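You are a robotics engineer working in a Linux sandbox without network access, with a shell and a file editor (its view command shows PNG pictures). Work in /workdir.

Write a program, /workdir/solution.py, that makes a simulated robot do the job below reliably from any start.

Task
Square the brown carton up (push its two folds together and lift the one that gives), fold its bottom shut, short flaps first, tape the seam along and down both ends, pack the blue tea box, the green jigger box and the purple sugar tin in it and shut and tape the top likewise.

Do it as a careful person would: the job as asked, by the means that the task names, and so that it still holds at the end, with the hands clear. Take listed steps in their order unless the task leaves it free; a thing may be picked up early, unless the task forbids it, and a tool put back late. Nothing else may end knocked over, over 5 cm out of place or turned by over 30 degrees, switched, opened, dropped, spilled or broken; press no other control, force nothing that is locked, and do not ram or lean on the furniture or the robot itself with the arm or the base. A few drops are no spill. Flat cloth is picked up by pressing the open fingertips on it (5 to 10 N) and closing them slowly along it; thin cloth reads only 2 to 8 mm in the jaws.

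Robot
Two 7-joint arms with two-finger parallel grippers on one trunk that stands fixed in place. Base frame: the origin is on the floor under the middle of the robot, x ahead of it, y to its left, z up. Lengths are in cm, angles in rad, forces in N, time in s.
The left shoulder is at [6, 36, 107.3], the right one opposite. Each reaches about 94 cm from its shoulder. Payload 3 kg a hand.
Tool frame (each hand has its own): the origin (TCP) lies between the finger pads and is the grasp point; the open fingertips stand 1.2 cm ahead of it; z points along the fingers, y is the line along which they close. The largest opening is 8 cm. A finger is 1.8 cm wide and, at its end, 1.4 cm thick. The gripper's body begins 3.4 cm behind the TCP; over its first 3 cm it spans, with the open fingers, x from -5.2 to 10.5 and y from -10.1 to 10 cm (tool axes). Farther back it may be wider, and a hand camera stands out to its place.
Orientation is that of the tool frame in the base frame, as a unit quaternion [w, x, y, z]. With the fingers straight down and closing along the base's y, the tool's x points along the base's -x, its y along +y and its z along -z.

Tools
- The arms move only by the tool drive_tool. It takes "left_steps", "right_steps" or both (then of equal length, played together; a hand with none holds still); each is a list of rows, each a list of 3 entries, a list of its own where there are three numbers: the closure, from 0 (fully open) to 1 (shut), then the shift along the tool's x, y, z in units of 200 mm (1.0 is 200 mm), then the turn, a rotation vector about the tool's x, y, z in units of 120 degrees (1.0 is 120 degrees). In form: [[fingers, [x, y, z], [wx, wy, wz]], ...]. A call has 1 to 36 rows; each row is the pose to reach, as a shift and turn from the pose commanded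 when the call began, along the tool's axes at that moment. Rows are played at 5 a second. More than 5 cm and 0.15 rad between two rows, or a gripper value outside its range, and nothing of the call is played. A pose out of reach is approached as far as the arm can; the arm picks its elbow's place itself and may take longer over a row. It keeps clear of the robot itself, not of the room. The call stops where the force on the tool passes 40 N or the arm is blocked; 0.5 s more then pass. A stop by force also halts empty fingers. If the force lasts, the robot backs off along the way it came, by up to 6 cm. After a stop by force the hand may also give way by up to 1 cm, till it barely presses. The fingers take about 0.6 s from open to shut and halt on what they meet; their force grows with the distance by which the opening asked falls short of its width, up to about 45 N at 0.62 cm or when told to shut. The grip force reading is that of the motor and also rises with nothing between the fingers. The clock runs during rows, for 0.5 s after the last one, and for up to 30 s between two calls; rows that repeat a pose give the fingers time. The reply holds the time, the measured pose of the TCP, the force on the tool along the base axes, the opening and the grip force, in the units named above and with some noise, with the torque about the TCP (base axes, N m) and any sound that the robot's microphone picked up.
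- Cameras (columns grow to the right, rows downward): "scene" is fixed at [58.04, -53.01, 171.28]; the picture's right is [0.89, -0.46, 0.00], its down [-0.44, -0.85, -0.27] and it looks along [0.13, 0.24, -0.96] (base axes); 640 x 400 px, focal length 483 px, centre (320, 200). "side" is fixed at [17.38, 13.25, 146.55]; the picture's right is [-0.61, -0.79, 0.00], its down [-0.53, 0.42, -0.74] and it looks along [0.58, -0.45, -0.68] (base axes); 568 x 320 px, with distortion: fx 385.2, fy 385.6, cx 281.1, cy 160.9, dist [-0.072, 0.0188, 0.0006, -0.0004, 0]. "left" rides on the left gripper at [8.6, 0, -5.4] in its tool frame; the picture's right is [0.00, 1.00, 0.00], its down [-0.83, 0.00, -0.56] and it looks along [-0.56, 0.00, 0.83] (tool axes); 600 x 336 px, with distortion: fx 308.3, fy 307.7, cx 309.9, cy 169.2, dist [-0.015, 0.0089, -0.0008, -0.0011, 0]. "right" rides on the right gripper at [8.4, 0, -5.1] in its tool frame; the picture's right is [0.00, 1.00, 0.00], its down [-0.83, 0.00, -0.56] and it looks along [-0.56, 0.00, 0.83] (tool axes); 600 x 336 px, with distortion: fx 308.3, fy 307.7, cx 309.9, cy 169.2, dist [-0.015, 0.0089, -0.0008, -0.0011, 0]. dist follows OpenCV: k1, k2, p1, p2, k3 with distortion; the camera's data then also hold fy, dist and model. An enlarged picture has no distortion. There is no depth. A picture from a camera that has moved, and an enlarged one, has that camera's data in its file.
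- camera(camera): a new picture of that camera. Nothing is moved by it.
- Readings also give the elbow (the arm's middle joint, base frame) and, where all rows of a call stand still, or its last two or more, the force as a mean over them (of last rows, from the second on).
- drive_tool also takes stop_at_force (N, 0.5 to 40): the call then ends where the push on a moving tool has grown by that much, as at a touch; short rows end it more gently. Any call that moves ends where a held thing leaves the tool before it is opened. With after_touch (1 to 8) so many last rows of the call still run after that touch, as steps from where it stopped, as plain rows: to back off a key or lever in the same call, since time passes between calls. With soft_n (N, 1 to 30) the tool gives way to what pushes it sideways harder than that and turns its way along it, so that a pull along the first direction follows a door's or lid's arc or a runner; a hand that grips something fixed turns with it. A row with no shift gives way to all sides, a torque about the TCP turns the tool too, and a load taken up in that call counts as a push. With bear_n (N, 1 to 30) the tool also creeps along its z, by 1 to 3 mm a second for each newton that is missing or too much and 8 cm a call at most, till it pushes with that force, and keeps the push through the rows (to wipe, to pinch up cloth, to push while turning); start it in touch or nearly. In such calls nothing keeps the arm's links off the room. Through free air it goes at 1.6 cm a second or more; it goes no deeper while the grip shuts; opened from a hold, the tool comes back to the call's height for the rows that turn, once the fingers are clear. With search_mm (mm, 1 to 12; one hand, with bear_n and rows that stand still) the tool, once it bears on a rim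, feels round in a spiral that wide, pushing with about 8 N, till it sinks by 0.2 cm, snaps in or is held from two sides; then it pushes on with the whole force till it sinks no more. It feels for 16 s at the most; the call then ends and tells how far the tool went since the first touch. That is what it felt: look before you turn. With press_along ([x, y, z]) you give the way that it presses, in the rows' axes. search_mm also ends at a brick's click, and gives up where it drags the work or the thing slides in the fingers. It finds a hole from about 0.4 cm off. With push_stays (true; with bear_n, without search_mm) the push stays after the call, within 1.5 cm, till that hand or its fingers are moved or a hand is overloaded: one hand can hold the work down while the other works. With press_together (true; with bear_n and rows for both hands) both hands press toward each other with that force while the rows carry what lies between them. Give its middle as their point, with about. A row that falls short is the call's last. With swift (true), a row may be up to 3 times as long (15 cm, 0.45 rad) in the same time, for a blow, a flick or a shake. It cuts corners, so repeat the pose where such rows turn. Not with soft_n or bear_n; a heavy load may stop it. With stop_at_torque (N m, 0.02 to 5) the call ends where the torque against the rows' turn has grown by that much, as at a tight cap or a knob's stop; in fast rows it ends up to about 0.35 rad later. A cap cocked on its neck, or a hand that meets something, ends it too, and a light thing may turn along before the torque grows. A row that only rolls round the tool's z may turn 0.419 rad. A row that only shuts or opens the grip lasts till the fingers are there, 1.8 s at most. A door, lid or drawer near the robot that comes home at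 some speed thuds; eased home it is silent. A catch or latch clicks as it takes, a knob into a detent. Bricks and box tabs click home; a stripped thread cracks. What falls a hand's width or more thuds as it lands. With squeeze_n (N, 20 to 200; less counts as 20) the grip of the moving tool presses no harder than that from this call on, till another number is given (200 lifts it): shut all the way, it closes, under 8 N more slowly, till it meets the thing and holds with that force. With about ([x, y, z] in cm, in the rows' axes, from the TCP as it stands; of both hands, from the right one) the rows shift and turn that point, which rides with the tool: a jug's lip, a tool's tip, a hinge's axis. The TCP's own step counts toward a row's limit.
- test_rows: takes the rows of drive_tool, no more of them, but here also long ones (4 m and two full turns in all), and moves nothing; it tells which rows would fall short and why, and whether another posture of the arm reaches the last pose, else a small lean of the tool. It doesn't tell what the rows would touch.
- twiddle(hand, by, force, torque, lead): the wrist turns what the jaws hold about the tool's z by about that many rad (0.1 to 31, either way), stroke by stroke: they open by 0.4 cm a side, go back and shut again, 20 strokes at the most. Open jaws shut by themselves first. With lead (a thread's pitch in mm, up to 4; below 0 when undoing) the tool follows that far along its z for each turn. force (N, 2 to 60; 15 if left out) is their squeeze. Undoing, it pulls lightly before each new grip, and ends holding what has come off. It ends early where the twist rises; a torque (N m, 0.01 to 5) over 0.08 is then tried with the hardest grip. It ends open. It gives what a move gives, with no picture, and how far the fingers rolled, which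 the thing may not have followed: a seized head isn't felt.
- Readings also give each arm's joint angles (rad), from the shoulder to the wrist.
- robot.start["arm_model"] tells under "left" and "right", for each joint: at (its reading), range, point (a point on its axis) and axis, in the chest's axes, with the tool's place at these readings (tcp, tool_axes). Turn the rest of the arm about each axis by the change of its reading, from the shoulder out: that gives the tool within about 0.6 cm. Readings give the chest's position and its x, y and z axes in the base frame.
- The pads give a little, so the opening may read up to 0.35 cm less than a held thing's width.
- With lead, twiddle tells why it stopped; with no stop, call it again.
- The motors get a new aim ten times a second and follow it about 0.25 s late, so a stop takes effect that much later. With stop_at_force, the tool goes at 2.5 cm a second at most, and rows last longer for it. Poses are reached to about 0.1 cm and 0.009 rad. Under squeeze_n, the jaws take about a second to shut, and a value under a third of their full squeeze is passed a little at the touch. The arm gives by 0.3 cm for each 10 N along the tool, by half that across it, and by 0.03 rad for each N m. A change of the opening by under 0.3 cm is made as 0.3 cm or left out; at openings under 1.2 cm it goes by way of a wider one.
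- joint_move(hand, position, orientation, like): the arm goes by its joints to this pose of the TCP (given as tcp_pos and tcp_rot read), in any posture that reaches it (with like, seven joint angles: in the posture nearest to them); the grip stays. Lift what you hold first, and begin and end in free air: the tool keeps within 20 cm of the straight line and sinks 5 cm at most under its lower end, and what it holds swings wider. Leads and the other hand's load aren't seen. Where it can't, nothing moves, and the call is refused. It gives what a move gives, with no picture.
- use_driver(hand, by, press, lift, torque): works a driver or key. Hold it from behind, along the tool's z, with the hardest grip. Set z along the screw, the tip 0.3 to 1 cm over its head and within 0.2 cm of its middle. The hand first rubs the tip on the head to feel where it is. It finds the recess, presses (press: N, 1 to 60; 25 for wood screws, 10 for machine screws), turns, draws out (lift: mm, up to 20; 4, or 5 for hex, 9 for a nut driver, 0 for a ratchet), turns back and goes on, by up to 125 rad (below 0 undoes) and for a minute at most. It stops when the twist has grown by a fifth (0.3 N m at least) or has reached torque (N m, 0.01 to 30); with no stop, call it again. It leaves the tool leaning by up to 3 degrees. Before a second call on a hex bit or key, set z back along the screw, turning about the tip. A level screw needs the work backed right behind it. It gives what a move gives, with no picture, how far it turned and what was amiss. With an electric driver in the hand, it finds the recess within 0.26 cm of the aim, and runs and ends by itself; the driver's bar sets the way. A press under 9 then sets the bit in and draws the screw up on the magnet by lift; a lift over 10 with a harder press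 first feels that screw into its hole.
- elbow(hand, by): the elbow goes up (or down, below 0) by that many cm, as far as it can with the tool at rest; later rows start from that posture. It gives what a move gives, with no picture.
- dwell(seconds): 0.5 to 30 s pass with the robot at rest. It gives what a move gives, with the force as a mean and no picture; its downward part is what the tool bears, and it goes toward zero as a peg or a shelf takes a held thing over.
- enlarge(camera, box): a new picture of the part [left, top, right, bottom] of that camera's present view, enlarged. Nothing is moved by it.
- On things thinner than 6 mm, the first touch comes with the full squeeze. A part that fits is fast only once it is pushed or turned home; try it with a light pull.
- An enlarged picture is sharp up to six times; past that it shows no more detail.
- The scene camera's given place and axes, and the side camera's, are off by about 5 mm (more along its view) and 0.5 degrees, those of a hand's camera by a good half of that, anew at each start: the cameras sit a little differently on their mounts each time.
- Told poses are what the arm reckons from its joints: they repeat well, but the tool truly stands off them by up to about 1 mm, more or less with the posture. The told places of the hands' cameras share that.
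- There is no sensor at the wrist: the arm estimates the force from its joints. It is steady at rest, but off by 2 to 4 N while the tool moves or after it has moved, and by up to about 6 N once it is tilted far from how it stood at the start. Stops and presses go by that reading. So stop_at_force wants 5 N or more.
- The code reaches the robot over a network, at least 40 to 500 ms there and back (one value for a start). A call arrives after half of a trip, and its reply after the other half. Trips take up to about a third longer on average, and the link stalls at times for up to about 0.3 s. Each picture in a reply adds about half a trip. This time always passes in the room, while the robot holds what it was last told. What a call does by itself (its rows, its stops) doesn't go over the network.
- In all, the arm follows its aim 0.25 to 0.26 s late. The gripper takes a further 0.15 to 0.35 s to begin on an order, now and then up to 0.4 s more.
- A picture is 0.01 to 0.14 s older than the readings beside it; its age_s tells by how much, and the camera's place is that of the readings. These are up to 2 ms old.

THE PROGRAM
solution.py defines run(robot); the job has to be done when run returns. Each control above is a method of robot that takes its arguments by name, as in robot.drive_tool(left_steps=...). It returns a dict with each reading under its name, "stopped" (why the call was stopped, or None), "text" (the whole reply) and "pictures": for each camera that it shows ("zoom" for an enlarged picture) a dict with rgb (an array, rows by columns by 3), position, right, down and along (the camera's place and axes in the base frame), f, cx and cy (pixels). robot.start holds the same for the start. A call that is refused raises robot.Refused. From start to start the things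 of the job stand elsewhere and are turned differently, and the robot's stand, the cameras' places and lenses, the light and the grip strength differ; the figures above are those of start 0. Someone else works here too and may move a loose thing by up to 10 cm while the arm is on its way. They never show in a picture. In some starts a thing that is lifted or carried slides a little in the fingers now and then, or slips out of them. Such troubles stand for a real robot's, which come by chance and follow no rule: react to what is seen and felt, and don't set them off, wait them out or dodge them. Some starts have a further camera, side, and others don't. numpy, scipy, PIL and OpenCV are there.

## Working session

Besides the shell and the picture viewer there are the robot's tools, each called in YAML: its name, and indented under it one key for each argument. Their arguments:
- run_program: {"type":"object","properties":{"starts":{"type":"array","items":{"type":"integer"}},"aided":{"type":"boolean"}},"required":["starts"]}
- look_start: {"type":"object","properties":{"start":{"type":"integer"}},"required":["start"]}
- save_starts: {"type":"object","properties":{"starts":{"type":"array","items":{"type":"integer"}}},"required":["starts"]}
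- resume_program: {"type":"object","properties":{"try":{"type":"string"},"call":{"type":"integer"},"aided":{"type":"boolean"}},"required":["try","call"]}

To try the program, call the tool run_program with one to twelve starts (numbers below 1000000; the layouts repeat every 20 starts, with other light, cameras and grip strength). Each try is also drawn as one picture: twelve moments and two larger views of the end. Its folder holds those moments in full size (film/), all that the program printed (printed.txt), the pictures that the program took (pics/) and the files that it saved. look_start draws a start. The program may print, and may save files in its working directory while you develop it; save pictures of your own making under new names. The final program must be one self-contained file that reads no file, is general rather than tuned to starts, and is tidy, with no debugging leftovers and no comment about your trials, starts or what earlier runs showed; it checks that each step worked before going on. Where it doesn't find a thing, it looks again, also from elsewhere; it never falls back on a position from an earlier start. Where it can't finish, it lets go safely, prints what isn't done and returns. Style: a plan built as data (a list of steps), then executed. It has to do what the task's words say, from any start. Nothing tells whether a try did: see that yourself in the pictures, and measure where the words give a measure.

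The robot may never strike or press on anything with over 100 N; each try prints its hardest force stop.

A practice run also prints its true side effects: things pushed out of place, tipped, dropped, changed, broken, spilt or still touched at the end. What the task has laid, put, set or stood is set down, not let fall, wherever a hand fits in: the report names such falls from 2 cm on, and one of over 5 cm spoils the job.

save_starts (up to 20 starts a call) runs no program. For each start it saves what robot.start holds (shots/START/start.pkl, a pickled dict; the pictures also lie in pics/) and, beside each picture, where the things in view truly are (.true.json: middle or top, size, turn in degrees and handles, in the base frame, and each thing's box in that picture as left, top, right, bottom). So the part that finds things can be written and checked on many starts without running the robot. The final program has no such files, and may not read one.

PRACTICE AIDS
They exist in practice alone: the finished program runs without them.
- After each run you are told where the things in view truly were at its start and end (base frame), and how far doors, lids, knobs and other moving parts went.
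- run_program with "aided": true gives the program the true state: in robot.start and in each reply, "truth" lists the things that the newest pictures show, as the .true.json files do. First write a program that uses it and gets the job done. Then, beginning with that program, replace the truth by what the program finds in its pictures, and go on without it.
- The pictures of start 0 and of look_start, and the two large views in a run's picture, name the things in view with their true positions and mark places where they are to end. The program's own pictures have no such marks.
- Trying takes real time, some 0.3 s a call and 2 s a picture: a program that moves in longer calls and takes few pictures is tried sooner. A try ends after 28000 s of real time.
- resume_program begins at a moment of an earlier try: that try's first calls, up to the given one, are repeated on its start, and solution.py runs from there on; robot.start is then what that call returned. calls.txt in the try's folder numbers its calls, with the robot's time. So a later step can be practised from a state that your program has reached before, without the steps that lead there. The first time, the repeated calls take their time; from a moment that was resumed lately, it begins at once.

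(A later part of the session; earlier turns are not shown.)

```bash
cd /workdir && sed -n 1,420p prog/d_job.py
```

```text
# ---------------------------------------------------------------- poses of the hands

def clasp(side, middle, across, half, gap, roll):
    """One of two hands whose fingertips press opposite walls, rolled about the line between them."""
    slope = 13 * cosd(roll)
    out = half + gap + TIP * cosd(slope) + TIP_HALF * abs(sind(slope))
    return (middle + side * across * out + rot(across, -roll) @ Z * TIP * sind(slope),
            facing(side, across, slope, 1, roll))


class Flaps:
    """A pair of opposite flaps, one for each hand. Their angle is 0 when upright and 90 when shut."""

    def __init__(self, carton, top, pair):
        self.span, depth = FLAPS[pair]
        self.middle = carton.at(z=top - depth)
        self.across = carton.ex if pair == 'short' else -carton.ey

    def axes(self, side, angle):
        """The hinge, the way along the flap and the normal of its outer face."""
        out = side * self.across
        return self.middle + out * self.span, Z * cosd(angle) - out * sind(angle), Z * sind(angle) + out * cosd(angle)

    def on_face(self, side, angle, radius, slope, gap=0.0, camera=-1, face=1):
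        """Fingertips on the outer face (or the inner one, -1), this far from the hinge."""
        hinge, along, normal = self.axes(side, angle)
        R = facing(side, self.across, slope, camera)
        corner = vec(TIP_HALF * np.clip(-6 * face * (R[:, 0] @ normal), -1, 1), 0, TIP)
        return hinge + along * radius + face * normal * (BOARD / 2 + gap) - R @ corner, R

    def under_finger(self, side, angle, radius, gap=0.0):
        """One fingertip of an open hand on the outer face. The hand is in line with the seam and leans outward,
        so that it fits between the other two flaps."""
        hinge, along, normal = self.axes(side, angle)
        aside = np.cross(Z, self.across)
        lean = rot(aside, side * 20)
        corner = -side * self.across * (4 + TIP_THICK * np.interp(angle, (60, 80), (1, 0))) - Z * TIP
        return hinge + along * radius + normal * (BOARD / 2 + gap) - lean @ corner, lean @ frame(-Z, -aside)

    def on_edge(self, side, angle, slope, gap=0.0):
        """The sides of the fingers against the flap's end, the fingertips 2 cm below it."""
        hinge, along, normal = self.axes(side, angle)
        R = facing(side, self.across, slope, -1)
        return hinge + along * FLAP_LENGTH + normal * BOARD / 2 + R @ vec(TIP_HALF, 0, 2 - TIP) + side * self.across * gap, R


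def clearance(points, blocks):
    """How far the points keep from things (place, size) that stand on the table."""
    gaps = [np.inf]
    for place, size in blocks:
        d = points - place.at(z=size[2] / 2)
        beyond = np.abs(np.column_stack([d @ place.ex, d @ place.ey, d[:, 2]])) - np.array(size) / 2
        gaps.append((np.linalg.norm(np.maximum(beyond, 0), axis=1) + np.minimum(beyond.max(axis=1), 0)).min())
    return min(gaps)


class Grasp:
    """A way of holding one of the things. Turn is the hand's yaw against the thing's, back its offset from the middle."""

    BODY = np.array([(x, y, -3.4) for x in (-3.2, 0, 3.2) for y in np.linspace(-10, 10, 11)]
                    + [(x, y, -3.4) for x in (-5.2, 6.7, 10.5) for y in (-2.1, 0, 2.1)])

    def __init__(self, name, hand, turn, pitch=0, roll=0, back=0.0, depth=2.2, skew=0):
        self.name, self.hand, self.turn, self.skew = name, hand, turn, skew
        self.pitch, self.roll, self.back, self.depth = pitch, roll, back, depth
        self.width = SIZES[name][1]
        self.opening = 8.0 if skew or roll else min(8.0, self.width + 2.4)
        self.closure = 1 - self.opening / 8

    def pose(self, place, held=False):
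        """The hand's pose; once held, the thing has lined up with the pads."""
        yaw = place.yaw + self.turn
        p = place.at(z=SIZES[self.name][2] - self.depth + TIP * cosd(self.pitch) + 0.02 * abs(self.roll)) - heading(yaw) * self.back
        if held:
            return p, upright(yaw, self.pitch)
        return p - heading(yaw + 90) * 0.047 * self.roll, upright(yaw + self.skew, self.pitch, self.roll)

    def clear(self, place, blocks, held=False):
        """Whether the open hand keeps off the table and the other things."""
        p, R = self.pose(place, held)
        fingers = np.array([(x, side * (self.opening / 2 + out), z) for x in (-TIP_HALF, TIP_HALF) for side in (-1, 1)
                            for out, z in ((0, TIP), (TIP_THICK, TIP), (2.0, -1.0), (2.6, -3.4))])
        body = p + self.BODY @ R.T
        points = np.vstack([body, p + fingers @ R.T])
        return (points[:, 2].min() > TABLE + 0.3 and clearance(points, blocks) > 0.4
                and clearance(body, [(place, SIZES[self.name])]) > 0.3)


def moving_grasps(name):
    """Ways to take a thing wherever it stands, the plainest first."""
    round_thing = name == TIN
    ways = itertools.product(HANDS, range(0, 360, 20 if round_thing else 180), (0,) if round_thing else (0, -11, 11, -22, 22),
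                             (0, -10, 10, -20, 20, -30, 30, 40, 48), (0, -9, 9, -17, 17), (0, 1) if round_thing else (0, -2, 2, 3))
    ways = [way for way in ways if not (round_thing and way[5] and way[3] < 30)]

    def awkwardness(way):
        hand, _, skew, pitch, roll, back = way
        return 45 * (hand == 'right') + 2 * abs(skew) + abs(pitch) + 2.5 * abs(roll) + 8 * abs(back)
    return (Grasp(name, hand, turn, pitch, roll, back, skew=skew)
            for hand, turn, skew, pitch, roll, back in sorted(ways, key=awkwardness))


def packing_grasps(name):
    """The hand stops at the rim. What goes to the carton's floor is held by its top, and with one end low."""
    if name == TIN:
        return (Grasp(name, 'left', turn, depth=0.8) for turn in range(180, 540, 20))
    if name == BLUE:
        return (Grasp(name, 'left', turn, 24, back=2.7, depth=1.4) for turn in (0, 180))
    return (Grasp(name, 'left', turn, pitch) for pitch in (0, 8, -8, 15, -15) for turn in (0, 180))


# ---------------------------------------------------------------- the job

class Bench:
    """Where the work is done: as near to the robot as the table's edge allows."""

    def __init__(self, edge):
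        self.edge, x = edge, max(66.5, edge + 9)
        y = np.interp(x, (66.5, 72), (-9, -2))
        self.flat = Place(x, y - 4, -85)          # the flat carton's lower long wall, ex toward the fold that gives
        self.taping = Place(x, min(y, -6), -20)   # the standing carton, ex along its seam
        self.packing = Place(max(66.5, edge + 5), -9, -20)
        first = max(60, edge + 3.5)
        self.shelf = [Place(x, y, yaw) for y in (25, 22)
                      for xs in (np.linspace(first, min(first + 20, 84.5), 3), np.arange(first, 86, 1.5))
                      for yaw in (90, 270) for x in xs]
        self.relay = [Place(x + dx, y, yaw) for y in (0, 4, -4, 8, -8, 12) for dx in (0, -3, 3, 6) for yaw in range(0, 360, 45)]


UPRIGHT, SQUARE, SHUT = (0, 0), (88, 88), (90, 90)


class Job:
    """The steps of the job. Each begins and ends with the hands off the work, and raises Trouble if it fails."""

    def __init__(self, robot):
        self.rig = Rig(robot)
        self.sight = Sight(self.rig)
        self.failures = (Trouble, robot.Refused)
        self.bench = self.carton = self.gun = self.gun_home = self.held = None
        self.form, self.items, self.gun_tilt = FLAT, {}, 0

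    @property
    def top(self):
        return self.form.top

    @property
    def headroom(self):
        """A height at which a hand, and a box in it, pass over the carton and the things."""
        return 14 if self.form == FLAT else self.top + 11

    # ---- looking

    def survey(self):
        sight = self.sight
        self.rig.rest()
        sight.edge = sight.search('table\'s edge', sight.table_edge)
        self.bench = Bench(sight.edge)
        self.items = {name: sight.item(sight.pictures, name) or sight.search(name, sight.item, name) for name in SIZES}
        self.carton = sight.flat(sight.pictures) or sight.search('flat carton', sight.flat)

    def close_in(self, approach, place, cm, degrees, what, finder, *arguments):
        """Brings the hands up to a thing and looks again from there, since it may have been moved meanwhile."""
        for _ in range(6):
            approach(place)
            seen = finder(self.sight.look(), *arguments, place)
            if seen and seen.near(place, cm, degrees):
                return seen
            place = seen or self.sight.search(what, finder, *arguments, place)
        raise Trouble('the %s does not stay where it is seen' % what)

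    def close_in_on_carton(self, approach, cm=1.2, degrees=5):
        def to(place):
            self.carton = place
            approach()
        self.carton = self.close_in(to, self.carton, cm, degrees, 'carton', self.sight.carton, self.form)

    def confirm(self, complaint, form, place=None):
        """Checks that the carton has come to this form and place."""
        place = place or self.carton
        if not self.looks_like(form, place):
            self.rig.rest()
            need(self.looks_like(form, place), complaint)
        self.form, self.carton = form, place
        self.carton = self.sight.carton(self.sight.pictures, form, place) or self.sight.search('carton', self.sight.carton, form, place)

    def looks_like(self, form, place):
        """Whether the pictures speak no more for the carton's old form, or for any one flap's old angle."""
        sight, old = self.sight, self.form
        place = sight.carton(sight.look(), form, place) or place
        if isinstance(old, Standing) and old.top == form.top and old != form:
            others = [form.with_flap(pair, k, angle).shape(place) for pair in FLAPS
                      for k, angle in enumerate(getattr(old, pair)) if angle != getattr(form, pair)[k]]
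        else:
            others = [old.shape(sight.carton(sight.pictures, old, self.carton) or self.carton)] * (old != form)
        return all(sight.prefers(sight.pictures, place, form.shape(place), other) > -0.4 for other in others)

    # ---- the three things

    def blocks(self, but):
        """All that stands on the table, but one thing."""
        if self.form == FLAT:
            carton = [(self.carton.shifted(SHORT_PANEL / 2), (32, 23.4, 1.2))]
        else:
            carton = [(self.carton, (31.5, 13, 11.5)), (self.carton, (19, 27, 11.5))]
        return carton + [(place, SIZES[name]) for name, place in self.items.items() if name != but]

    def choose(self, grasps, place, held=False):
        for grasp in grasps:
            arm, (p, R) = self.rig.arm[grasp.hand], grasp.pose(place, held)
            if (arm.spare(p, R) > 0.5 and grasp.clear(place, self.blocks(grasp.name), held)
                    and arm.posture(p, R) is not None):
                return grasp
        return None

    def hover(self, hand, p, R, closure, height, over):
        """Brings a hand above a pose, by a way that clears whatever is lower than `over`."""
        rig = self.rig
        now, turned = rig.aim[hand]
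        if np.linalg.norm((p - now)[:2]) > 3 or np.linalg.norm(rotvec_of(turned.T @ R)) > 0.3:
            rig.rise([hand], over)
            rig.travel({hand: rig.above(hand, p, R, over)}, closure)
        rig.go(hand, p + Z * height, R, closure)

    def take(self, name, grasps):
        rig, chosen = self.rig, []

        def approach(place):
            self.items[name] = place
            grasp = self.choose(itertools.chain(chosen, grasps(name)), place)
            need(grasp, 'no hand can get at the %s' % name)
            chosen[:] = [grasp]
            rig.rest([h for h in HANDS if h != grasp.hand])
            self.hover(grasp.hand, *grasp.pose(place), grasp.closure, 5.5, self.headroom)
        self.items[name] = self.close_in(approach, self.items[name], 1.0, 8, name, self.sight.item, name)
        grasp = chosen[0]
        p, R = grasp.pose(self.items[name])
        with rig.retracing():
            rig.go(grasp.hand, p + Z * 4, R)
            need(rig.go(grasp.hand, p, step=1.0, stop_at_force=9), 'the fingers met something on the way down')
        rig.jaws(grasp.hand, 1, squeeze_n=20)
        self.held = grasp
        self.check_hold()
        rig.shift(grasp.hand, Z * 3)
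        self.check_hold()
        return grasp

    def check_hold(self):
        grasp = self.held
        if not 3.3 < self.rig.width(grasp.hand) < 6.8:
            self.held = None
            self.rig.jaws(grasp.hand, 0)
            raise Trouble('the %s is not in the fingers' % grasp.name)

    def set_down(self, place):
        rig, grasp = self.rig, self.held
        p, R = grasp.pose(place, held=True)
        self.hover(grasp.hand, p, R, None, 2.2, self.headroom)
        self.check_hold()
        rig.go(grasp.hand, p - Z * 0.5, step=0.25, stop_at_force=7)
        rig.jaws(grasp.hand, grasp.closure)
        self.held, self.items[grasp.name] = None, place
        rig.rise([grasp.hand], 12)

    def free_spot(self, grasp):
        """Where the held thing can be set down: on the left for good, or by the right hand for the left one."""
        name = grasp.name
        length, width, _ = SIZES[name]
        for spot in (self.bench.shelf if grasp.hand == 'left' else []) + self.bench.relay:
            spot = spot.shifted(turn=-grasp.turn)
            outline = np.array([spot.at(x * length, y * width, 1) for x in np.linspace(-0.5, 0.5, 5) for y in (-0.5, 0, 0.5)])
            if (clearance(outline, self.blocks(name)) > 3.5 and self.choose([grasp], spot, held=True)
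                    and self.choose(packing_grasps(name), spot)):
                return spot
        return self.items[name]

    def aside(self, name):
        place = self.items[name]
        return place.c[1] > 20 and self.choose(packing_grasps(name), place) is not None

    def see_items(self):
        sight = self.sight
        self.rig.rest()
        sight.look()
        self.items = {name: sight.item(sight.pictures, name, place) or sight.search(name, sight.item, name, place)
                      for name, place in self.items.items()}

    def make_room(self):
        """Sets the three things aside, in a row on the left; what only the right hand reaches is handed on."""
        for _ in range(10):
            if all(map(self.aside, self.items)):
                self.see_items()
            waiting = [name for name in self.items if not self.aside(name)]
            if not waiting:
                return
            ways = [self.choose(moving_grasps(name), self.items[name]) for name in waiting]
            ways = sorted(filter(None, ways), key=lambda g: (g.hand, -self.items[g.name].c[1]))
            need(ways, 'no hand can get at the %s' % waiting[0])
            self.set_down(self.free_spot(self.take(ways[0].name, moving_grasps)))
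        raise Trouble('the things are still in the way')

    # ---- the flat carton

    def drag(self):
        """Slides the flat carton toward its place under the fingertips: one hand fetches it, two turn it."""
        rig, goal = self.rig, self.bench.flat.shifted(SHORT_PANEL / 2)
        far = self.carton.shifted(SHORT_PANEL / 2).distance(goal) > 4
        hands, spread = (('right',), 0) if far else (HANDS, 9)
        turn = 0 if far else np.clip(wrap(goal.yaw - self.carton.yaw), -50, 50)

        def pose(hand, share, height):
            out = SIDE[hand] * heading(-90 + turn * (share - 0.5))
            p = self.carton.shifted(SHORT_PANEL / 2).toward(goal, share).at(z=TIP + height) + out * spread
            return rig.within_reach(hand, p, upright(bearing(out), 0 if far else -12))

        def approach():
            rig.rest([h for h in HANDS if h not in hands])
            rig.rise(hands, 14)
            rig.travel({h: pose(h, 0, 12) for h in hands}, 0.5)
            rig.play({h: [pose(h, 0, 4)] for h in hands})
        self.close_in_on_carton(approach, 2, 8)
        rig.play({h: [pose(h, 0, 1.9)] for h in hands}, step=1.0)
        free = rig.forces()
        rig.play({h: [pose(h, 0, 0.65)] for h in hands}, step=0.25)
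        sunk = rig.bear(hands, -Z, free, 9)
        rig.play({h: [pose(h, k, 0.65 - sunk[h]) for k in np.linspace(0, 1, 16)] for h in hands}, step=1.5)
        rig.rise(hands, 20)
        expected = Place(*goal.c[:2], self.carton.yaw + turn).shifted(-SHORT_PANEL / 2)
        self.carton = self.sight.search('flat carton', self.sight.flat, expected)

    def lay_out(self):
        for _ in range(9):
            if self.carton.near(self.bench.flat, 2.5, 7):
                return
            self.drag()
        raise Trouble('the flat carton does not follow the fingers')

    def fold_pose(self, side, opened, press=0.0, lift=0.0, lean=None, roll=None):
        """A hand at one fold of the carton, whose walls are opened by this angle while it rolls on its lower edge."""
        if roll is None:
            level = bearing((LONG_PANEL + SHORT_PANEL * cosd(opened), SHORT_PANEL * sind(opened)))
            roll = level * np.interp(opened, (12, 50), (0, 1)) + np.interp(opened, (100, 148), (0, 15))
        if side < 0:
            x, z = LONG_PANEL * (0.5 - cosd(roll)), LONG_PANEL * sind(roll)
            lean = np.interp(opened, (30, 110, 148), (0, 28, 39)) if lean is None else lean
        else:
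            x, z = LONG_PANEL / 2 + SHORT_PANEL * cosd(opened - roll), SHORT_PANEL * sind(opened - roll)
            lean = np.interp(opened, (30, 110), (0, 10))
        R = rot(self.carton.ey, side * lean) @ frame(-Z, side * self.carton.ex)
        below = np.interp(opened, (15, 50), (0.27 if side < 0 else 0.65, 0.8))
        touch = vec(-TIP_HALF - BOARD * min(1, opened / 50), 0, TIP - below)
        return self.carton.at(x - side * press, 0, BOARD + z + lift) - R @ touch, R

    def squeeze(self, free):
        return np.mean([self.rig.push(h, -SIDE[h] * self.carton.ex, free) for h in HANDS])

    def square_up(self):
        """Pushes the two folds together, lifts the one that gives and folds the walls on till they stay square."""
        rig = self.rig

        def approach():
            self.lay_out()
            rig.rise(HANDS, 14)
            rig.travel({h: self.fold_pose(SIDE[h], 2, -1.3, 13) for h in HANDS}, 0.35)
            rig.both(self.fold_pose, [(2, -1.3, 4)])
        approach()
        self.close_in_on_carton(approach)
        with rig.retracing():
            rig.both(self.fold_pose, [(2, -1.3, 2), (2, -1.3, 1.5)], step=1.0)
            free = rig.forces()
            rig.both(self.fold_pose, [(2, -1.3)], step=0.25)
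            need(all(rig.push(h, -Z, free) < 8 for h in HANDS), 'a hand came down on the carton')
            press = 1.0
            for _ in range(4):
                rig.both(self.fold_pose, [(2, press)], step=0.25)
                lack = 33 - self.squeeze(free)
                if abs(lack) < 1.5:
                    break
                press += min(0.6, 0.038 * lack)
            need(lack < 10, 'the folds are not between the fingers')
            rig.both(self.fold_pose, [(a, np.interp(a, (6, 15, 30), (press, 0.9, 0.3))) for a in (*range(3, 13), *range(14, 31, 2))])
            for angles in np.array_split((*range(33, 133, 3), 134, 136), 9):
                need(self.squeeze(free) < 20, 'the folds do not give')
                rig.both(self.fold_pose, [(a, np.interp(a, (30, 45), (0.3, 0))) for a in angles])
        rig.wait(12)
        rig.both(self.fold_pose, (132, 128, 124, 120))
        rig.both(self.fold_pose, [(120 - 24 * k, 0, 0, np.interp(k, (0, 0.5, 1), (31, 40, 35)), 47.7 - 41.7 * k)
                                  for k in np.linspace(0.1, 1, 10)])
        rig.play({h: [(rig.aim[h][0] + SIDE[h] * self.carton.ex * (3 - SIDE[h]),)] for h in HANDS}, step=0.4)
        rig.play({h: [(rig.aim[h][0] * (1, 1, 0) + SIDE[h] * self.carton.ex * 3 + Z * (TABLE + 25),)] for h in HANDS})
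        self.confirm('the carton has not opened', TUBE)

    # ---- the squared carton

    def grip_walls(self, pose, across):
        """Closes both hands, standing 1 cm off, on the walls."""
        rig = self.rig
        free = rig.forces()
        rig.both(pose, [-0.45], step=0.25)
        need(np.mean([rig.push(h, -SIDE[h] * across, free) for h in HANDS]) > 3, 'the carton is not between the hands')

    def stand_up(self):
        """Lifts the tube between the fingertips and stands it with the bottom flaps up."""
        rig, goal = self.rig, Place(*self.bench.taping.c[:2], self.bench.flat.yaw)

        def pose(side, gap, turned=0, height=HALF_WIDTH):
            place = self.carton.toward(goal, turned / 90)
            middle = place.at(z=height) + rot(place.ex, -turned) @ (1.2 * Z - 1.5 * place.ey)
            return clasp(side, middle, place.ex, HALF_LENGTH, gap, turned - 25)

        def approach():
            rig.rise(HANDS, 25)
            rig.travel({h: (self.carton.at(SIDE[h] * 19, 0, 25), facing(SIDE[h], self.carton.ex, 55, 1)) for h in HANDS}, 0.35)
            rig.both(pose, [(4, 0, 12), (3.5, 0, HALF_WIDTH)])
        self.close_in_on_carton(approach)
        with rig.retracing():
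            rig.both(pose, [1.2], step=1.0)
            self.grip_walls(pose, self.carton.ex)
```

```bash
cd /workdir && sed -n 421,810p prog/d_job.py; cat prog/e_run.py
```

```text
            rig.both(pose, [(-0.45, a, min(15, 10 + a / 6)) for a in range(0, 91, 6)] + [(-0.45, 90, 12.3)], step=2)
        rig.both(pose, [(-0.45, 90, 11.7), (1, 90, 11.7)], step=0.25)
        rig.both(pose, [(5, 90, 13)])
        rig.play({h: [(goal.at(SIDE[h] * 19, 0, 27), facing(SIDE[h], goal.ex, 40, 1))] for h in HANDS})
        self.confirm('the carton does not stand', Standing(BOTTOM_UP, UPRIGHT, UPRIGHT), goal)

    def flaps(self, pair):
        """The flaps as the hands work on them: those of the top a little off their middles, within easier reach."""
        nearer = (0, 0) if self.top != TOP_UP else (0, -3) if pair == 'short' else (-3.5, 0)
        return Flaps(self.carton.shifted(*nearer), self.top, pair)

    def fold_short_flaps(self, pose, sure, deepest):
        """Folds them far past square and holds them there, so that they spring back to about level.
        Beyond the sure angle a flap may meet what is packed, so each hand goes on only while it finds room."""
        rig, angles = self.rig, dict.fromkeys(HANDS, sure)
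        free = rig.forces()
        with rig.retracing():
            rig.both(pose, np.linspace(0, sure, 30))
            for _ in range((deepest - sure) // 4):
                angles = {h: a + 4 * (np.linalg.norm(rig.force(h) - free[h]) < 12) for h, a in angles.items()}
                rig.play({h: [pose(SIDE[h], a)] for h, a in angles.items()})
        rig.wait(15)
        rig.both(pose, range(sure, 30, -10))
        self.draw_back()
        self.confirm('a short flap has not stayed down', self.form._replace(short=SQUARE))

    def fold_bottom_short_flaps(self):
        def pose(side, angle, gap=0):
            radius = np.interp(angle, (0, 45, 90, 120, 159), (4.5, 3.8, 2.5, 2.7, 4.1))
            return self.flaps('short').under_finger(side, angle, radius, gap)
        self.come_down(lambda side: pose(side, 0, 2), 0)
        self.fold_short_flaps(pose, 141, 153)

    def turn_carton(self):
        """Turns the carton on the table by one of its long flaps, so that the tape gun can follow its seam."""
        rig, goal = self.rig, self.bench.taping

        def pose(share, lift):
            place = self.carton.toward(goal, share)
            return place.at(0, -FLAPS['long'][0], self.top + 4.9 + lift), upright(place.yaw)

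        def approach():
            rig.rest(['left'])
            rig.rise(['right'], self.top + 13)
            rig.travel({'right': pose(0, 8)}, 0.5)
            rig.go('right', *pose(0, 4.5))
        self.close_in_on_carton(approach)
        with rig.retracing():
            rig.go('right', *pose(0, 3.5))
            need(rig.go('right', *pose(0, 0), step=1.0, stop_at_force=9), 'the fingers met the flap\'s edge')
            rig.jaws('right', 1, 5, squeeze_n=20)
            need(0.1 < rig.width('right') < 0.8, 'the flap is not in the fingers')
            rig.play({'right': [pose(k, 0.1) for k in np.linspace(0, 1, 14)]})
        rig.jaws('right', 0.5, 4)
        rig.go('right', *pose(1, 8))
        self.carton = self.sight.search('carton', self.sight.carton, self.form, goal)
        need(self.carton.near(goal, 2.5, 7), 'the carton has not turned along')

    def come_down(self, pose, closure):
        """Brings both hands over the carton's flaps and then down to their first poses."""
        rig = self.rig

        def approach():
            rig.rise(HANDS, self.top + 11)
            rig.travel({h: rig.above(h, *pose(SIDE[h]), self.top + 11) for h in HANDS}, closure)
        self.close_in_on_carton(approach)
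        rig.play({h: [rig.above(h, *pose(SIDE[h]), self.top + 9.5), pose(SIDE[h])] for h in HANDS}, step=2.5)

    def draw_back(self):
        """Takes both hands up over the flaps and apart."""
        rig = self.rig
        rig.rise(HANDS, self.top + 11)
        rig.play({h: [(rig.aim[h][0] - SIDE[h] * 9 * Y,)] for h in HANDS})

    def fold_top_short_flaps(self):
        """Pushes them up by their ends, since a push from below would lift the carton, and then folds them in."""
        def at_end(side, angle, gap=0):
            return self.flaps('short').on_edge(side, angle, np.interp(angle, (-50, -10), (88, 75)), gap)

        def on_face(side, angle):
            return self.flaps('short').on_face(side, angle, np.interp(angle, (0, 45, 90, 130, 159), (4.6, 4, 3, 2.8, 3.2)), 72)
        self.come_down(lambda side: at_end(side, -70, 1.5), 0.7)
        self.rig.both(at_end, range(-70, -9, 5))
        self.fold_short_flaps(on_face, 124, 156)

    def on_long_flap(self, side, angle, gap=0):
        radius, slope = np.interp(angle, (0, 45, 90), (5.3, 4.5, 3.1)), np.interp(angle, (0, 60), (72, 50))
        return self.flaps('long').on_face(side, angle, radius, slope, gap)

    def press_long_flaps(self, hands):
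        rig, free = self.rig, self.rig.forces()
        for first in (0, 35, 70):
            rig.both(self.on_long_flap, range(first, min(first + 31, 96), 5), hands)
            need(all(np.linalg.norm(rig.force(h) - free[h]) < 25 for h in hands), 'a long flap is jammed')

    def leave_long_flaps(self, resting):
        self.rig.wait(10)
        self.rig.both(self.on_long_flap, range(90, 20, -10))
        self.draw_back()
        self.confirm('a long flap has not stayed folded', self.form._replace(long=(resting, resting)))

    def fold_bottom_long_flaps(self):
        self.come_down(lambda side: self.on_long_flap(side, 0, 2), 0.1)
        with self.rig.retracing():
            self.press_long_flaps(HANDS)
        self.leave_long_flaps(53)

    def fold_top_long_flaps(self):
        """The near short flap stands too high over the tin, so the left hand holds it down till the first long flap
        lies over it. While one hand folds, the other one bears on the carton, which would slide away."""
        rig = self.rig

        def on_near_end(lift):
            return Flaps(self.carton.shifted(-6.8), self.top, 'long').on_face(-1, 90, 2.0, 70, lift - 0.4)

        def at_end(side, angle=-92, gap=3):
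            return self.flaps('long').on_edge(side, angle, np.interp(angle, (-50, -20), (52, 75)), gap)

        def fold(hand):
            rig.both(at_end, [(angle, 0) for angle in range(-92, -9, 4)], [hand])
            self.press_long_flaps([hand])
        self.come_down(lambda side: at_end(side) if side > 0 else on_near_end(4), 0.55)
        free = rig.forces()
        with rig.retracing():
            rig.go('left', *on_near_end(-0.3), step=0.4)
            rig.bear(['left'], -Z, free, 15)
            fold('right')
            rig.bear(['right'], -Z, free, 14)
            rig.play({'left': [on_near_end(6), rig.above('left', *at_end(-1), self.top + 7), at_end(-1)]}, step=2.5)
            fold('left')
        self.leave_long_flaps(39)

    def carry(self, goal, form, roll, along=0.0):
        """Lifts the carton between the fingertips, rolls it by this angle on the way, and sets it down."""
        rig = self.rig
        first, last = (5.85 if top == TOP_UP else 11.0 for top in (self.top, form.top))

        def pose(side, gap, share=0, height=first, rolled=None):
            place = self.carton.toward(goal, share)
            return clasp(side, place.at(along, 0, height), -place.ey, HALF_WIDTH, gap, roll * (share - 1) if rolled is None else rolled)

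        def over(place, hand, height, slope):
            return place.at(along, -SIDE[hand] * 16, height), facing(SIDE[hand], -place.ey, slope, 1)

        def approach():
            rig.rise(HANDS, self.top + 13)
            rig.travel({h: over(self.carton, h, self.top + 13, 60) for h in HANDS}, 0.35)
            rig.both(pose, [(8, 0, self.top + 7 - a / 45, -a) for a in range(0, roll + 1, 30)] + [4])
        self.close_in_on_carton(approach)
        with rig.retracing():
            rig.both(pose, [1.2], step=1.0)
            self.grip_walls(pose, -self.carton.ey)
            rig.both(pose, [(-0.45, k, 15.5 if roll else last + 0.4) for k in np.linspace(0, 1, 25)] + [(-0.45, 1, last + 0.65)], step=2)
        rig.both(pose, [(-0.45, 1, last), (1, 1, last)], step=0.25)
        rig.both(pose, [(5, 1, last + 2.2)])
        rig.play({h: [over(goal, h, form.top + 13, 50)] for h in HANDS})
        self.confirm('the carton does not stand as it should', form, goal)

    def turn_over(self):
        self.carry(self.bench.packing, Standing(TOP_UP, UPRIGHT, UPRIGHT), 180)

    def move_carton(self, purpose):
        goal = getattr(self.bench, purpose)
        if not self.carton.near(goal, 2.5, 6):
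            self.carry(goal, self.form, 0, -4)

    def splay_flaps(self, pair, bend):
        """Bends two top flaps outward till they stay out, so that a hand can come down to the rim."""
        rig = self.rig

        def pose(side, angle, gap=0):
            slope = np.interp(angle, (0, 90), (84, 88) if pair == 'short' and side > 0 else (72, 85))
            radius = np.interp(angle, (0, 60, 90, 140), (5, 4.4, 3.5, 3))
            return self.flaps(pair).on_face(side, -angle, radius, slope, gap, face=-1)
        self.come_down(lambda side: pose(side, 0, 0.8), 0.7 if pair == 'short' else 0.5)
        with rig.retracing():
            rig.both(pose, range(0, bend + 1, 5))
        rig.wait(10)
        rig.both(pose, range(bend - 10, 25, -10))
        self.draw_back()
        self.confirm('a %s flap has not stayed out' % pair, self.form._replace(**{pair: (-0.58 * bend,) * 2}))

    def packed(self, name):
        return self.sight.inside(self.sight.look(), name, self.carton) > 7

    def pack(self, name, along):
        """Sets a thing into the carton, this far along the seam from its middle."""
        rig = self.rig
        rig.rest(['right'])
        if not self.packed(name):
            self.items[name] = self.sight.search(name, self.sight.item, name, self.items[name])
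            if not self.choose(packing_grasps(name), self.items[name]):
                self.set_down(self.free_spot(self.take(name, moving_grasps)))
            self.lower_in(self.take(name, packing_grasps), along)
            need(self.packed(name), 'the %s is not in the carton' % name)
        del self.items[name]

    def lower_in(self, grasp, along):
        rig = self.rig

        def pose(height):
            yaw = self.carton.yaw + (180 if grasp.name == TIN else 90)
            return self.carton.at(along, 0, self.top + height) - heading(yaw) * 0.6 * grasp.back, upright(yaw)

        def approach():
            rig.rise(['left'], self.top + 11)
            rig.travel({'left': pose(11)})
            self.check_hold()
        self.close_in_on_carton(approach)
        with rig.retracing():
            rig.go('left', *pose(6))
            rig.go('left', *pose(-3.65), step=0.5, stop_at_force=10)
            need(rig.pose('left')[0][2] < TABLE + self.top - 1, 'the %s does not go into the carton' % grasp.name)
        width = rig.width('left')
        rig.jaws('left', 1 - (width + 0.15) / 8, 5)
        rig.jaws('left', 1 - (width + 0.9) / 8)
        self.held = None
        rig.rise(['left'], self.top + 9)

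    # ---- the tape

    def gun_pose(self, point, where, axes):
        """The right hand's pose that brings a point of the gun to this place, with the gun's axes so."""
        return where + axes @ (GUN_GRASP - point), axes * (-1, 1, -1) @ rot(Y, self.gun_tilt)

    def gun_grasp(self, place):
        """From above, leaning a little where the reach demands it."""
        for self.gun_tilt in (0, -4, -8, -12):
            p, R = self.gun_pose(np.zeros(3), place.c, rot(Z, place.yaw))
            if self.rig.arm['right'].spare(p, R) > 1:
                break
        return p, R

    def roller(self, x, z, lean):
        """The right hand's pose with the roller at x along the seam and z over the shut flaps, the handle leaning ahead."""
        carton = self.carton
        axes = rot(carton.ey, -lean) @ np.column_stack([-Z, carton.ex, -carton.ey])
        return self.gun_pose(GUN_ROLLER, carton.at(x, 0, self.top + z), axes)

    def gun_way(self, place):
        """The way of the held gun from the table to upright. Its nose stays down till the handle is steep:
        lifted level, it would twist in the fingers."""
        start, end = place.shifted(*GUN_NOSE[:2]), Place(max(66, self.bench.edge + 4), -54, -75)
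        stations = [(start.toward(end, k), 68 * max(0, k - 0.25) / 0.75, 0.15) for k in np.linspace(0, 1, 21)]
        stations += [(end.shifted(turn=-10), 80, 5), (Place(end.c[0], -42, -110), 90, 21)]
        return [self.gun_pose(GUN_NOSE, nose.at(z=height), rot(Z, nose.yaw) @ rot(Y, pitch)) for nose, pitch, height in stations]

    def holds_gun(self):
        return self.held is None and self.rig.closure['right'] == 1 and self.rig.width('right') > 1.5

    def check_gun(self):
        need(self.holds_gun(), 'the tape gun is not in the fingers')

    def take_gun(self):
        if self.holds_gun():
            return
        rig, sight = self.rig, self.sight
        rig.rise(['right'], 30)
        rig.travel({'right': (sight.GUN_LOOKOUT, upright(180))}, 0.2)
        self.gun = self.close_in(lambda place: self.hover('right', *self.gun_grasp(place), 0.3, 6, 20),
                                 sight.search('tape gun', sight.gun, self.gun), 1.2, 7, 'tape gun', sight.gun)
        self.gun_home = self.gun_home or self.gun
        p, R = self.gun_grasp(self.gun)
        with rig.retracing():
            rig.go('right', p + Z * 4.5, R)
            need(rig.go('right', p, step=1.0, stop_at_force=9), 'the fingers met the tape gun on the way down')
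            rig.jaws('right', 1, 6, squeeze_n=200)
            need(abs(rig.width('right') - HANDLE_WIDTH) < 0.5, 'the handle is not between the fingers')
        rig.play({'right': self.gun_way(self.gun)}, step=2.5)
        self.check_gun()

    def lay_gun_down(self):
        rig, way = self.rig, self.gun_way(self.gun_home)[::-1]
        rig.play({'right': way[:2]}, step=2.5)
        rig.play({'right': way[2:4]}, step=0.7)
        rig.play({'right': way[4:]}, step=2.0)
        rig.jaws('right', 0.3)
        rig.rest()

    def put_gun_back(self):
        """Sees that the gun lies in its place, and puts it there if it does not."""
        for _ in range(3):
            self.gun = self.sight.search('tape gun', self.sight.gun, self.gun_home)
            if self.gun.near(self.gun_home, 3.5, 20):
                return
            self.take_gun()
            self.lay_gun_down()
        raise Trouble('the tape gun is not in its place')

    def hold_down(self, x, y, R):
        """Presses the long flaps shut with the left hand, which also keeps the carton from sliding."""
        rig = self.rig
        rig.rise(['left'], self.top + 10)
        rig.travel({'left': (self.carton.at(x, y, self.top + 10), R)}, 0.2)
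        rig.go('left', self.carton.at(x, y, self.top + 8))
        free = rig.forces()
        rig.play({'left': [(self.carton.at(x, y, self.top + 4),), (self.carton.at(x, y, self.top + 1.7), R, 0.5)]}, step=0.7)
        rig.go('left', self.carton.at(x, y, self.top + 0.7), step=0.2)
        rig.bear(['left'], -Z, free, 16)

    def roll(self, stations, step=0.5):
        self.rig.play({'right': [self.roller(*station) for station in stations]}, step=step)
        self.check_gun()

    def lay_tape(self):
        """Runs the tape up the far end, along the seam and down the near end, and cuts it.
        The arm gives, so the roller is aimed a little into the walls."""
        rig = self.rig

        def near_end():
            return rot(self.carton.ey, -12) @ upright(self.carton.yaw + 180)

        def approach():
            rig.rise(['left'], self.top + 10)
            rig.travel({'left': (self.carton.at(-7, 0, self.top + 10), near_end())}, 0.2)
        self.close_in_on_carton(approach)
        carton = self.carton
        self.hold_down(-7, 0, near_end())
        self.roll([(16, 1, 5), (13.5, -4.3, 5)], 3)
        rig.sounds.clear()
        self.roll([(9.8, -4.3, 5), (9.8, -4.3, 5), (9.9, -0.6, 5), (10.8, 0.5, 5), (10.5, 1.6, 5), (9.7, 2.6, 5), (8.3, 2.6, 5)])
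        free = rig.forces()
        self.roll([(8.3, 1.3, 5)], 0.25)
        z = 1.3 - rig.bear(['right'], -Z, free, 9, give=0.045, limit=1.5)['right']
        self.roll([(6, z, 5)])
        need(rig.heard('rip'), 'the tape did not take on the carton')
        rig.shift('left', Z * 5)
        rig.shift('left', Z * 3 + carton.ey * 20)
        self.roll([(0, z - 0.1, 25), (-8, z - 0.3, 45)], 0.6)
        self.hold_down(-1.5, 5, rot(carton.ex, -25) @ upright(carton.yaw - 90))
        self.roll([(-10, z, 50), (-12.2, z, 55), (-12.2, z - 2, 55), (-9.4, z - 2.4, 55), (-9.4, z - 6.2, 55)], 0.4)
        self.roll([(-13, z - 6.2, 55), (-21, z - 6.2, 35)], 0.6)
        need(rig.heard('snap'), 'the tape is not cut')
        self.form = self.form._replace(long=SHUT)
        rig.shift('left', Z * 6)
        rig.shift('left', Z * 5 + carton.ey * 20)
        self.roll([(-18, 0, 20), (-14, 6, 5)], 4)

    def tape_seam(self):
        sight = self.sight
        if self.form.long != SHUT or not sight.taped(sight.look(), self.carton, self.top):
            self.take_gun()
            self.lay_tape()
            self.lay_gun_down()
        self.carton = sight.search('carton', sight.carton, self.form, self.carton)
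        sight.search('tape on the seam', sight.taped, self.carton, self.top)

    def clear_hands(self):
        self.rig.rest()

    def let_go(self):
        """Puts down what is held and takes the hands away."""
        rig = self.rig
        if self.held:
            self.set_down(self.free_spot(self.held))
        if self.holds_gun():
            rig.rise(['left'], self.top + 10)
            rig.rest(['left'])
            rig.shift('right', Z * 2 + unit((rig.aim['right'][0] - self.carton.c) * (1, 1, 0)) * 2)
            rig.rise(['right'], self.top + 26)
            self.lay_gun_down()
        rig.rest()


PLAN = [
    ('find the carton and the things', Job.survey),
    ('set the things aside', Job.make_room),
    ('square the carton up', Job.square_up),
    ('stand the carton bottom up', Job.stand_up),
    ('fold the bottom\'s short flaps', Job.fold_bottom_short_flaps),
    ('turn the bottom\'s seam ahead', Job.turn_carton),
    ('fold the bottom\'s long flaps', Job.fold_bottom_long_flaps),
    ('tape the bottom', Job.tape_seam),
    ('put the tape gun back', Job.put_gun_back),
    ('bring the carton within easy reach', Job.move_carton, 'packing'),
    ('turn the carton over', Job.turn_over),
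    ('bend the top\'s long flaps out', Job.splay_flaps, 'long', 135),
    ('bend the top\'s short flaps out', Job.splay_flaps, 'short', 110),
    ('pack the blue tea box', Job.pack, BLUE, 0.6),
    ('pack the green jigger box', Job.pack, GREEN, 0),
    ('pack the purple sugar tin', Job.pack, TIN, -5.75),
    ('fold the top\'s short flaps', Job.fold_top_short_flaps),
    ('fold the top\'s long flaps', Job.fold_top_long_flaps),
    ('move the carton well onto the table', Job.move_carton, 'taping'),
    ('tape the top', Job.tape_seam),
    ('put the tape gun back again', Job.put_gun_back),
    ('clear the hands', Job.clear_hands),
]


def attempt(job, words, action, *arguments):
    """Tries a step a few times, letting go and standing back after each failure."""
    for _ in range(3):
        try:
            action(job, *arguments)
            return True
        except job.failures as trouble:
            print('%s: %s' % (words, trouble))
        try:
            job.let_go()
        except job.failures as trouble:
            print('letting go: %s' % trouble)
    return False


def run(robot):
    job = Job(robot)
    for number, step in enumerate(PLAN):
        if not attempt(job, *step):
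            print('Not done: %s.' % '; '.join(words for words, *_ in PLAN[number:]))
            return
    print('The carton is packed and taped shut.')
```

```bash
cd /workdir && cat prog/z_dev.py build gl.py rp.py sub.py pic.py log.py; ls runs | tail -20
```

```text
class Counted:
    def __init__(self, robot, n):
        self.robot, self.n, self.start, self.Refused, self.truth = robot, n, robot.start, robot.Refused, {}
    def __getattr__(self, name):
        def call(**kw):
            self.n += 1
            r = getattr(self.robot, name)(**kw)
            if name == 'camera':
                if kw['camera'] == 'scene': self.truth = {}
                self.truth.update({t['name']: t for t in r.get('truth') or []})
            if name in ('drive_tool', 'joint_move'):
                with open('log.txt', 'a') as f:
                    import sys, json
                    fr, where = sys._getframe(1), []
                    while fr: where.append(fr.f_code.co_name); fr = fr.f_back
                    f.write(json.dumps({'n': self.n, 'where': [w for w in where[::-1] if w not in ('run', '<module>', 'play', 'attempt', 'traced', 'go', 'both') and w[0] != '_' and w != 'run_path'], 'hands': [h for h in HANDS if h + '_steps' in kw or kw.get('hand') == h], 'heard': r.get('heard'), 'stopped': r['stopped'], 'clock': r.get('clock'),
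                                        **{k: v for k, v in r.items() if k.startswith(HANDS)}}) + '\n')
            return r
        return call


def view_pose(target, az, el, dist):
    R = upright(az + 180, el - 56)
    return target - (heading(az) * cosd(el) - Z * sind(el)) * dist - R @ vec(8.5, 0, -5.2), R


def inspect(job):
    rig, c = job.rig, job.carton
    rig.rest()
    for h, t, az, el, d in (('left', c.at(-9.85, 0, job.top - 4), c.yaw - 15, 33, 25), ('right', c.at(9.85, 0, job.top - 4), c.yaw + 125, 48, 25)):
        try:
            p, R = view_pose(t, az, el, d)
            rig.travel({h: rig.above(h, p, R, job.top + 12)}, 0); rig.go(h, p, R)
            rig.robot.enlarge(camera=h, box=[160, 60, 460, 280])
            rig.rest()
        except Trouble as e: print('inspect', e)
    print('carton', *np.round(c.c[:2], 2), round(c.yaw, 1))


def note(*a):
    with open('sight.txt', 'a') as f: print(*a, file=f)


def spy(robot, name):
    plain = getattr(Sight, name)
    def finder(self, pictures, *a):
        import time
        DEBUG.clear(); t0 = time.process_time(); p = plain(self, pictures, *a); T = robot.truth; t = None
        near = a[-1] if a and isinstance(a[-1], Place) else None
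        if name == 'carton' and a[0] == FLAT: return p
        key = a[0] if name == 'item' else 'teal tape gun' if name == 'gun' else 'brown carton'
        if name in ('item', 'gun', 'flat', 'carton') and key in T:
            t = Place(*T[key]['centre'][:2], T[key]['yaw'])
            if name == 'carton' and isinstance(a[0], Standing): t = t.shifted(0, 6.67 if T[key]['centre'][2] > 83 else -6.67)
        err = lambda q: '%+.1f %+.1f %+.0f' % (*(q.c - t.c)[:2], wrap(q.yaw - t.yaw, 180))
        dbg = ' '.join('%.2f' % v for d in DEBUG for x in d[1:] for v in np.ravel(x))
        flaps = ' '.join('%s=%.0f' % (''.join(w[0] for w in n[13:].split()), v['now']) for n, v in sorted(T.items()) if 'now' in v) if name == 'carton' else ''
        note('  #%d' % robot.n, name, a[0][:5] if name in ('item', 'inside') else '', p if name in ('item', 'gun', 'flat', 'carton', 'table_edge') else '', '[%s]' % dbg,
             ('err ' + err(p)) if t and p else ('true %s' % t) if t else '', ('reck ' + err(near)) if t and near else '', flaps, '%.1fs' % (time.process_time() - t0))
        return p
    setattr(Sight, name, finder)


def run(robot):
    import json, traceback
    robot = Counted(robot, STATE['call'] if STATE else 0)
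    for name in ('item', 'gun', 'flat', 'carton', 'prefers', 'inside', 'taped', 'table_edge'): spy(robot, name)
    job = Job(robot)
    P = lambda p: p and [*p.c[:2], p.yaw]
    Q = lambda p: p and Place(*p)
    if STATE:
        job.items = {n: Q(p) for n, p in STATE['items'].items()}
        job.carton, job.gun, job.gun_home = Q(STATE['carton']), Q(STATE['gun']), Q(STATE['home'])
        job.gun_tilt = STATE.get('tilt', 0)
        job.form = eval(STATE['form'])
        job.rig.closure = STATE['closure']; job.rig.aim = {h: (np.array(p), np.array(R)) for h, (p, R) in STATE['aim'].items()}
        job.bench = Bench(STATE['edge']); job.sight.edge = STATE['edge']
        job.sight.white = {k: v and np.array(v) for k, v in STATE['white'].items()}
    for k, (words, action, *args) in enumerate(PLAN):
        if k < FIRST: continue
        with open('states.txt', 'a') as f:
            f.write(json.dumps({'step': k, 'call': robot.n, 'items': {n: P(p) for n, p in job.items.items()}, 'carton': P(job.carton), 'gun': P(job.gun), 'home': P(job.gun_home), 'form': repr(job.form), 'tilt': job.gun_tilt, 'edge': job.sight.edge,
                                'white': {c: v if v is None else np.array(v, float).tolist() for c, v in job.sight.white.items()}, 'closure': job.rig.closure, 'aim': {h: [p.tolist(), R.tolist()] for h, (p, R) in job.rig.aim.items()}}) + '\n')
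        if k > LAST: break
        note('%d %s (call %d, t=%.0f)' % (k, words, robot.n, job.rig.reply.get('clock', 0)))
        def traced(job, *args):
            try: action(job, *args)
            except Exception as e:
                tb = [f.name for f in traceback.extract_tb(e.__traceback__)][1:]
                print('step', k, 'call', robot.n, tb[-4:]); note('  TROUBLE', robot.n, repr(e), tb)
                if not RETRY: raise SystemError(repr(e))
                raise
        try:
            if not attempt(job, words, traced, *args): print('GAVE UP at', k); break
        except Exception as e:
            print('FAILED', k, traceback.format_exc()[-500:] if RETRY else e); break
    else:
        print('ALL DONE t=%.0f' % job.rig.reply['clock'])
    if INSPECT and isinstance(job.form, Standing): inspect(job)
#!/usr/bin/env python3
"""build [final] [last=N] [from=RUN:STEP] [inspect] [noretry]"""
import sys, json, glob, re
a = sys.argv[1:]; opt = dict(x.split('=') for x in a if '=' in x)
R = lambda n: open('/workdir/prog/%s.py' % n).read()
s = R('a_geom') + R('b_rig') + R('c_sight') + R('d_job') + R('e_run')
if 'final' in a:
    s = re.sub(r'\n *DEBUG\.append.*', '', s).replace('\n\nDEBUG = []\n', '')
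else:
    state, first = None, 0
    if 'from' in opt:
        run, first = opt['from'].split(':'); first = int(first)
        d = glob.glob('/workdir/runs/%s*' % run)[0]
        state = [j for j in map(json.loads, open(d + '/states.txt')) if j['step'] == first][0]
        print('resume', d, 'call', state['call'])
    s += '\nINSPECT, RETRY = %r, %r' % ('inspect' in a, 'noretry' not in a)
    s += '\nSTATE = %r\nFIRST, LAST = %d, %d\n' % (state, first, int(opt.get('last', 99))) + R('z_dev')
open('/workdir/solution.py', 'w').write(s)
"""gl.py RUN:CALL... overlay of gun_lie"""
from rp import *
ims = []
for a in sys.argv[1:]:
    run, call = a.split(':'); r, S = replay(run, int(call)); import time; t = time.time(); f = S.gun_lie(S.pictures)
    print(a, f, np.round(DEBUG[-1][1], 2).tolist(), np.round(DEBUG[-1][2], 1), '%.1fs' % (time.time() - t), S.gun(S.pictures))
    E = Evidence(S.pictures, lambda p: (p.colour(TEAL) | p.colour(ORANGE)) * 1.0)
    I = show(r, S, [f[0].shape(f[1])] if f else [], E); ims += [I[0], I[-1]]
mont(ims, 'v/m.png', 4, 480, [''] * len(ims))
"""replay a look: rp.py RUN CALL  (form, place from sight.txt/states.txt)"""
import sys, glob, json, os, re, pickle, copy
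from st import *
def pictures_of(d):
    calls = [int(l.split()[0]) for l in open(d + '/calls.txt') if l.split()[-1] in ('camera', 'enlarge') or ' camera' in l and 'refused' not in l]
    files = sorted((f for f in glob.glob(d + '/pics/*.png') if not os.path.basename(f).startswith('000')), key=lambda f: int(os.path.basename(f).split('_')[0]))
    return dict(zip(calls[::-1], files[::-1]))
class Replay:
    class Refused(Exception): pass
    def __init__(s, run, call):
        s.d = d = glob.glob('/workdir/runs/%s*' % run)[0]; k = int(d.split('start')[-1])
        s.start = dict(pickle.load(open('/workdir/shots/%d/start.pkl' % (k % 20), 'rb')))
        for j in map(json.loads, open(d + '/log.txt')):
            if j['n'] <= call: s.start.update({a: b for a, b in j.items() if a.startswith(HANDS)})
        P = pictures_of(d); s.pics = {}
        for c in range(call, call - 4, -1):
            if c in P:
                cam = P[c].split('_')[-1][:-4]
                if cam in s.pics: break
                s.pics[cam] = dict(json.load(open(P[c][:-4] + '.json')), rgb=cv2.imread(P[c])[..., ::-1].copy())
                if cam == 'scene': break
        S = [json.loads(l) for l in open(d + '/states.txt')]
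        s.state = [j for j in S if j['call'] < call][-1]
        s.white = {c: v and np.array(v) for c, v in S[-1]['white'].items()}
    def camera(s, camera):
        if camera not in s.pics: raise s.Refused()
        return dict(s.start, pictures={camera: s.pics[camera]})
def replay(run, call):
    r = Replay(run, call); S = Sight(Rig(r)); S.white = dict(r.white); S.edge = r.state['edge']; S.look(); return r, S
def outline(im, P, solids, col):
    for s in solids:
        m = P.draw([s]).astype(np.uint8); cv2.drawContours(im, cv2.findContours(m, cv2.RETR_LIST, cv2.CHAIN_APPROX_NONE)[0], -1, col, 1)
def show(r, S, shapes, votes=None):
    ims = []; E = votes or S.board(S.pictures, Place(67,-9,0))
    for cam, P, v in zip([c for c in S.white], S.pictures, E.votes):
        im = r.pics[cam]['rgb'][..., ::-1].astype(np.float32) * .75
        im[..., 1] += 90 * np.maximum(v, 0); im[..., 2] += 90 * np.maximum(-v, 0); im[..., 0] += 70 * ~P.free
        im = np.ascontiguousarray(np.clip(im, 0, 255).astype(np.uint8))
        for sh, col in zip(shapes, ((0, 255, 255), (255, 0, 255))): outline(im, P, sh, col)
        ims.append(im)
    return ims
def truth_at(d, call):
    for l in open(d + '/sight.txt'):
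        if l.startswith('  #%d carton' % call):
            p = [float(v) for v in re.search(r'\(([-\d.]+), ([-\d.]+), ([-\d.]+) deg', l).groups()]
            e = re.search(r'err (\S+) (\S+) (\S+)', l); k = re.search(r'reck (\S+) (\S+) (\S+)', l)
            t = np.array(p) - ([float(v) for v in e.groups()] if e else 0)
            return Place(*t), Place(*(t + ([float(v) for v in k.groups()] if k else 0))), Place(*p)
if __name__ == '__main__':
    ims = []
    for a in sys.argv[1:]:
        run, call, *form = a.split(':'); r, S = replay(run, int(call)); form = eval(form[0] if form else r.state['form'])
        t, near, got = truth_at(r.d, int(call)); E = S.board(S.pictures)
        print(a, t, got, [int(v[P.draw(form.shape(t))].sum()) for P, v in zip(E.pictures, E.votes)], [int(v[P.draw(form.shape(got))].sum()) for P, v in zip(E.pictures, E.votes)])
        ims += show(r, S, [form.shape(t), form.shape(got)])
    mont(ims, 'v/m.png', 4, 480, [''] * len(ims))
def sub(name, old, new, count=1):
    path = '/workdir/prog/%s.py' % {'a': 'a_geom', 'b': 'b_rig', 'c': 'c_sight', 'd': 'd_job', 'e': 'e_run', 'z': 'z_dev'}[name]
    s = open(path).read()
    assert old in s, (path, old[:70])
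    open(path, 'w').write(s.replace(old, new, count))
def between(name, a, b, new):
    path = '/workdir/prog/%s.py' % {'a': 'a_geom', 'b': 'b_rig', 'c': 'c_sight', 'd': 'd_job', 'e': 'e_run', 'z': 'z_dev'}[name]
    s = open(path).read(); i = s.index(a); j = s.index(b, i)
    open(path, 'w').write(s[:i] + new + s[j:])
"""pic.py [cols=3] [w=600] RUN:CALL:cam ... : the picture of that camera taken last before or at that call"""
import sys, glob, os
from mont import mont
def find(spec):
    run, call, cam = spec.split(':'); d = glob.glob('/workdir/runs/%s*' % run)[0]
    calls = [int(l.split()[0]) for l in open(d + '/calls.txt') if l.split()[-1] in ('camera', 'enlarge') or ' camera' in l and 'refused' not in l]
    files = sorted(f for f in glob.glob(d + '/pics/*.png') if not os.path.basename(f).startswith('000'))
    files.sort(key=lambda f: int(os.path.basename(f).split('_')[0]))
    pairs = list(zip(calls[::-1], files[::-1]))
    return next(f for c, f in pairs if c <= int(call) and cam in f)
if __name__ == '__main__':
    opt = dict(a.split('=') for a in sys.argv[1:] if '=' in a); specs = [a for a in sys.argv[1:] if '=' not in a]
    mont([find(s) if ':' in s else s for s in specs], 'v/m.png', int(opt.get('cols', 3)), int(opt.get('w', 600)), [s[-22:] for s in specs])
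"""log.py RUN from to [q]"""
import sys, json, glob, numpy as np
d = glob.glob('/workdir/runs/%s*' % sys.argv[1])[0]
for j in map(json.loads, open(d + '/log.txt')):
    if int(sys.argv[2]) <= j['n'] <= int(sys.argv[3]):
        hs = [h for h in j['hands'] if h in sys.argv or not ('left' in sys.argv or 'right' in sys.argv)]
        if hs: print(j['n'], '/'.join(j['where'][-3:]), *['| %s %s ' % (h[0], ' '.join('%.1f' % v for v in j[h + '_tcp_pos'])) + ('q ' + ' '.join('%.2f' % v for v in j[h + '_joint angles']) if 'q' in sys.argv else 'F %s w%.2f' % (' '.join('%.0f' % v for v in j[h + '_force']), j[h + '_width'])) for h in hs], j['heard'] or '', (j['stopped'] or '')[:50])
061_start11
062_start11
063_start11
063_start15
064_start11
064_start15
065_start11
066_start11
066_start15
066_start2
066_start7
067_start0
067_start1
067_start3
067_start4
067_start5
067_start7
068_start6
068_start8
068_start9
```

```bash
cd /workdir && cp -r prog prog_ctx9 && ./build inspect && python3 -c "import ast;ast.parse(open('solution.py').read())" && echo ok; nproc
```

```text
ok
2
```

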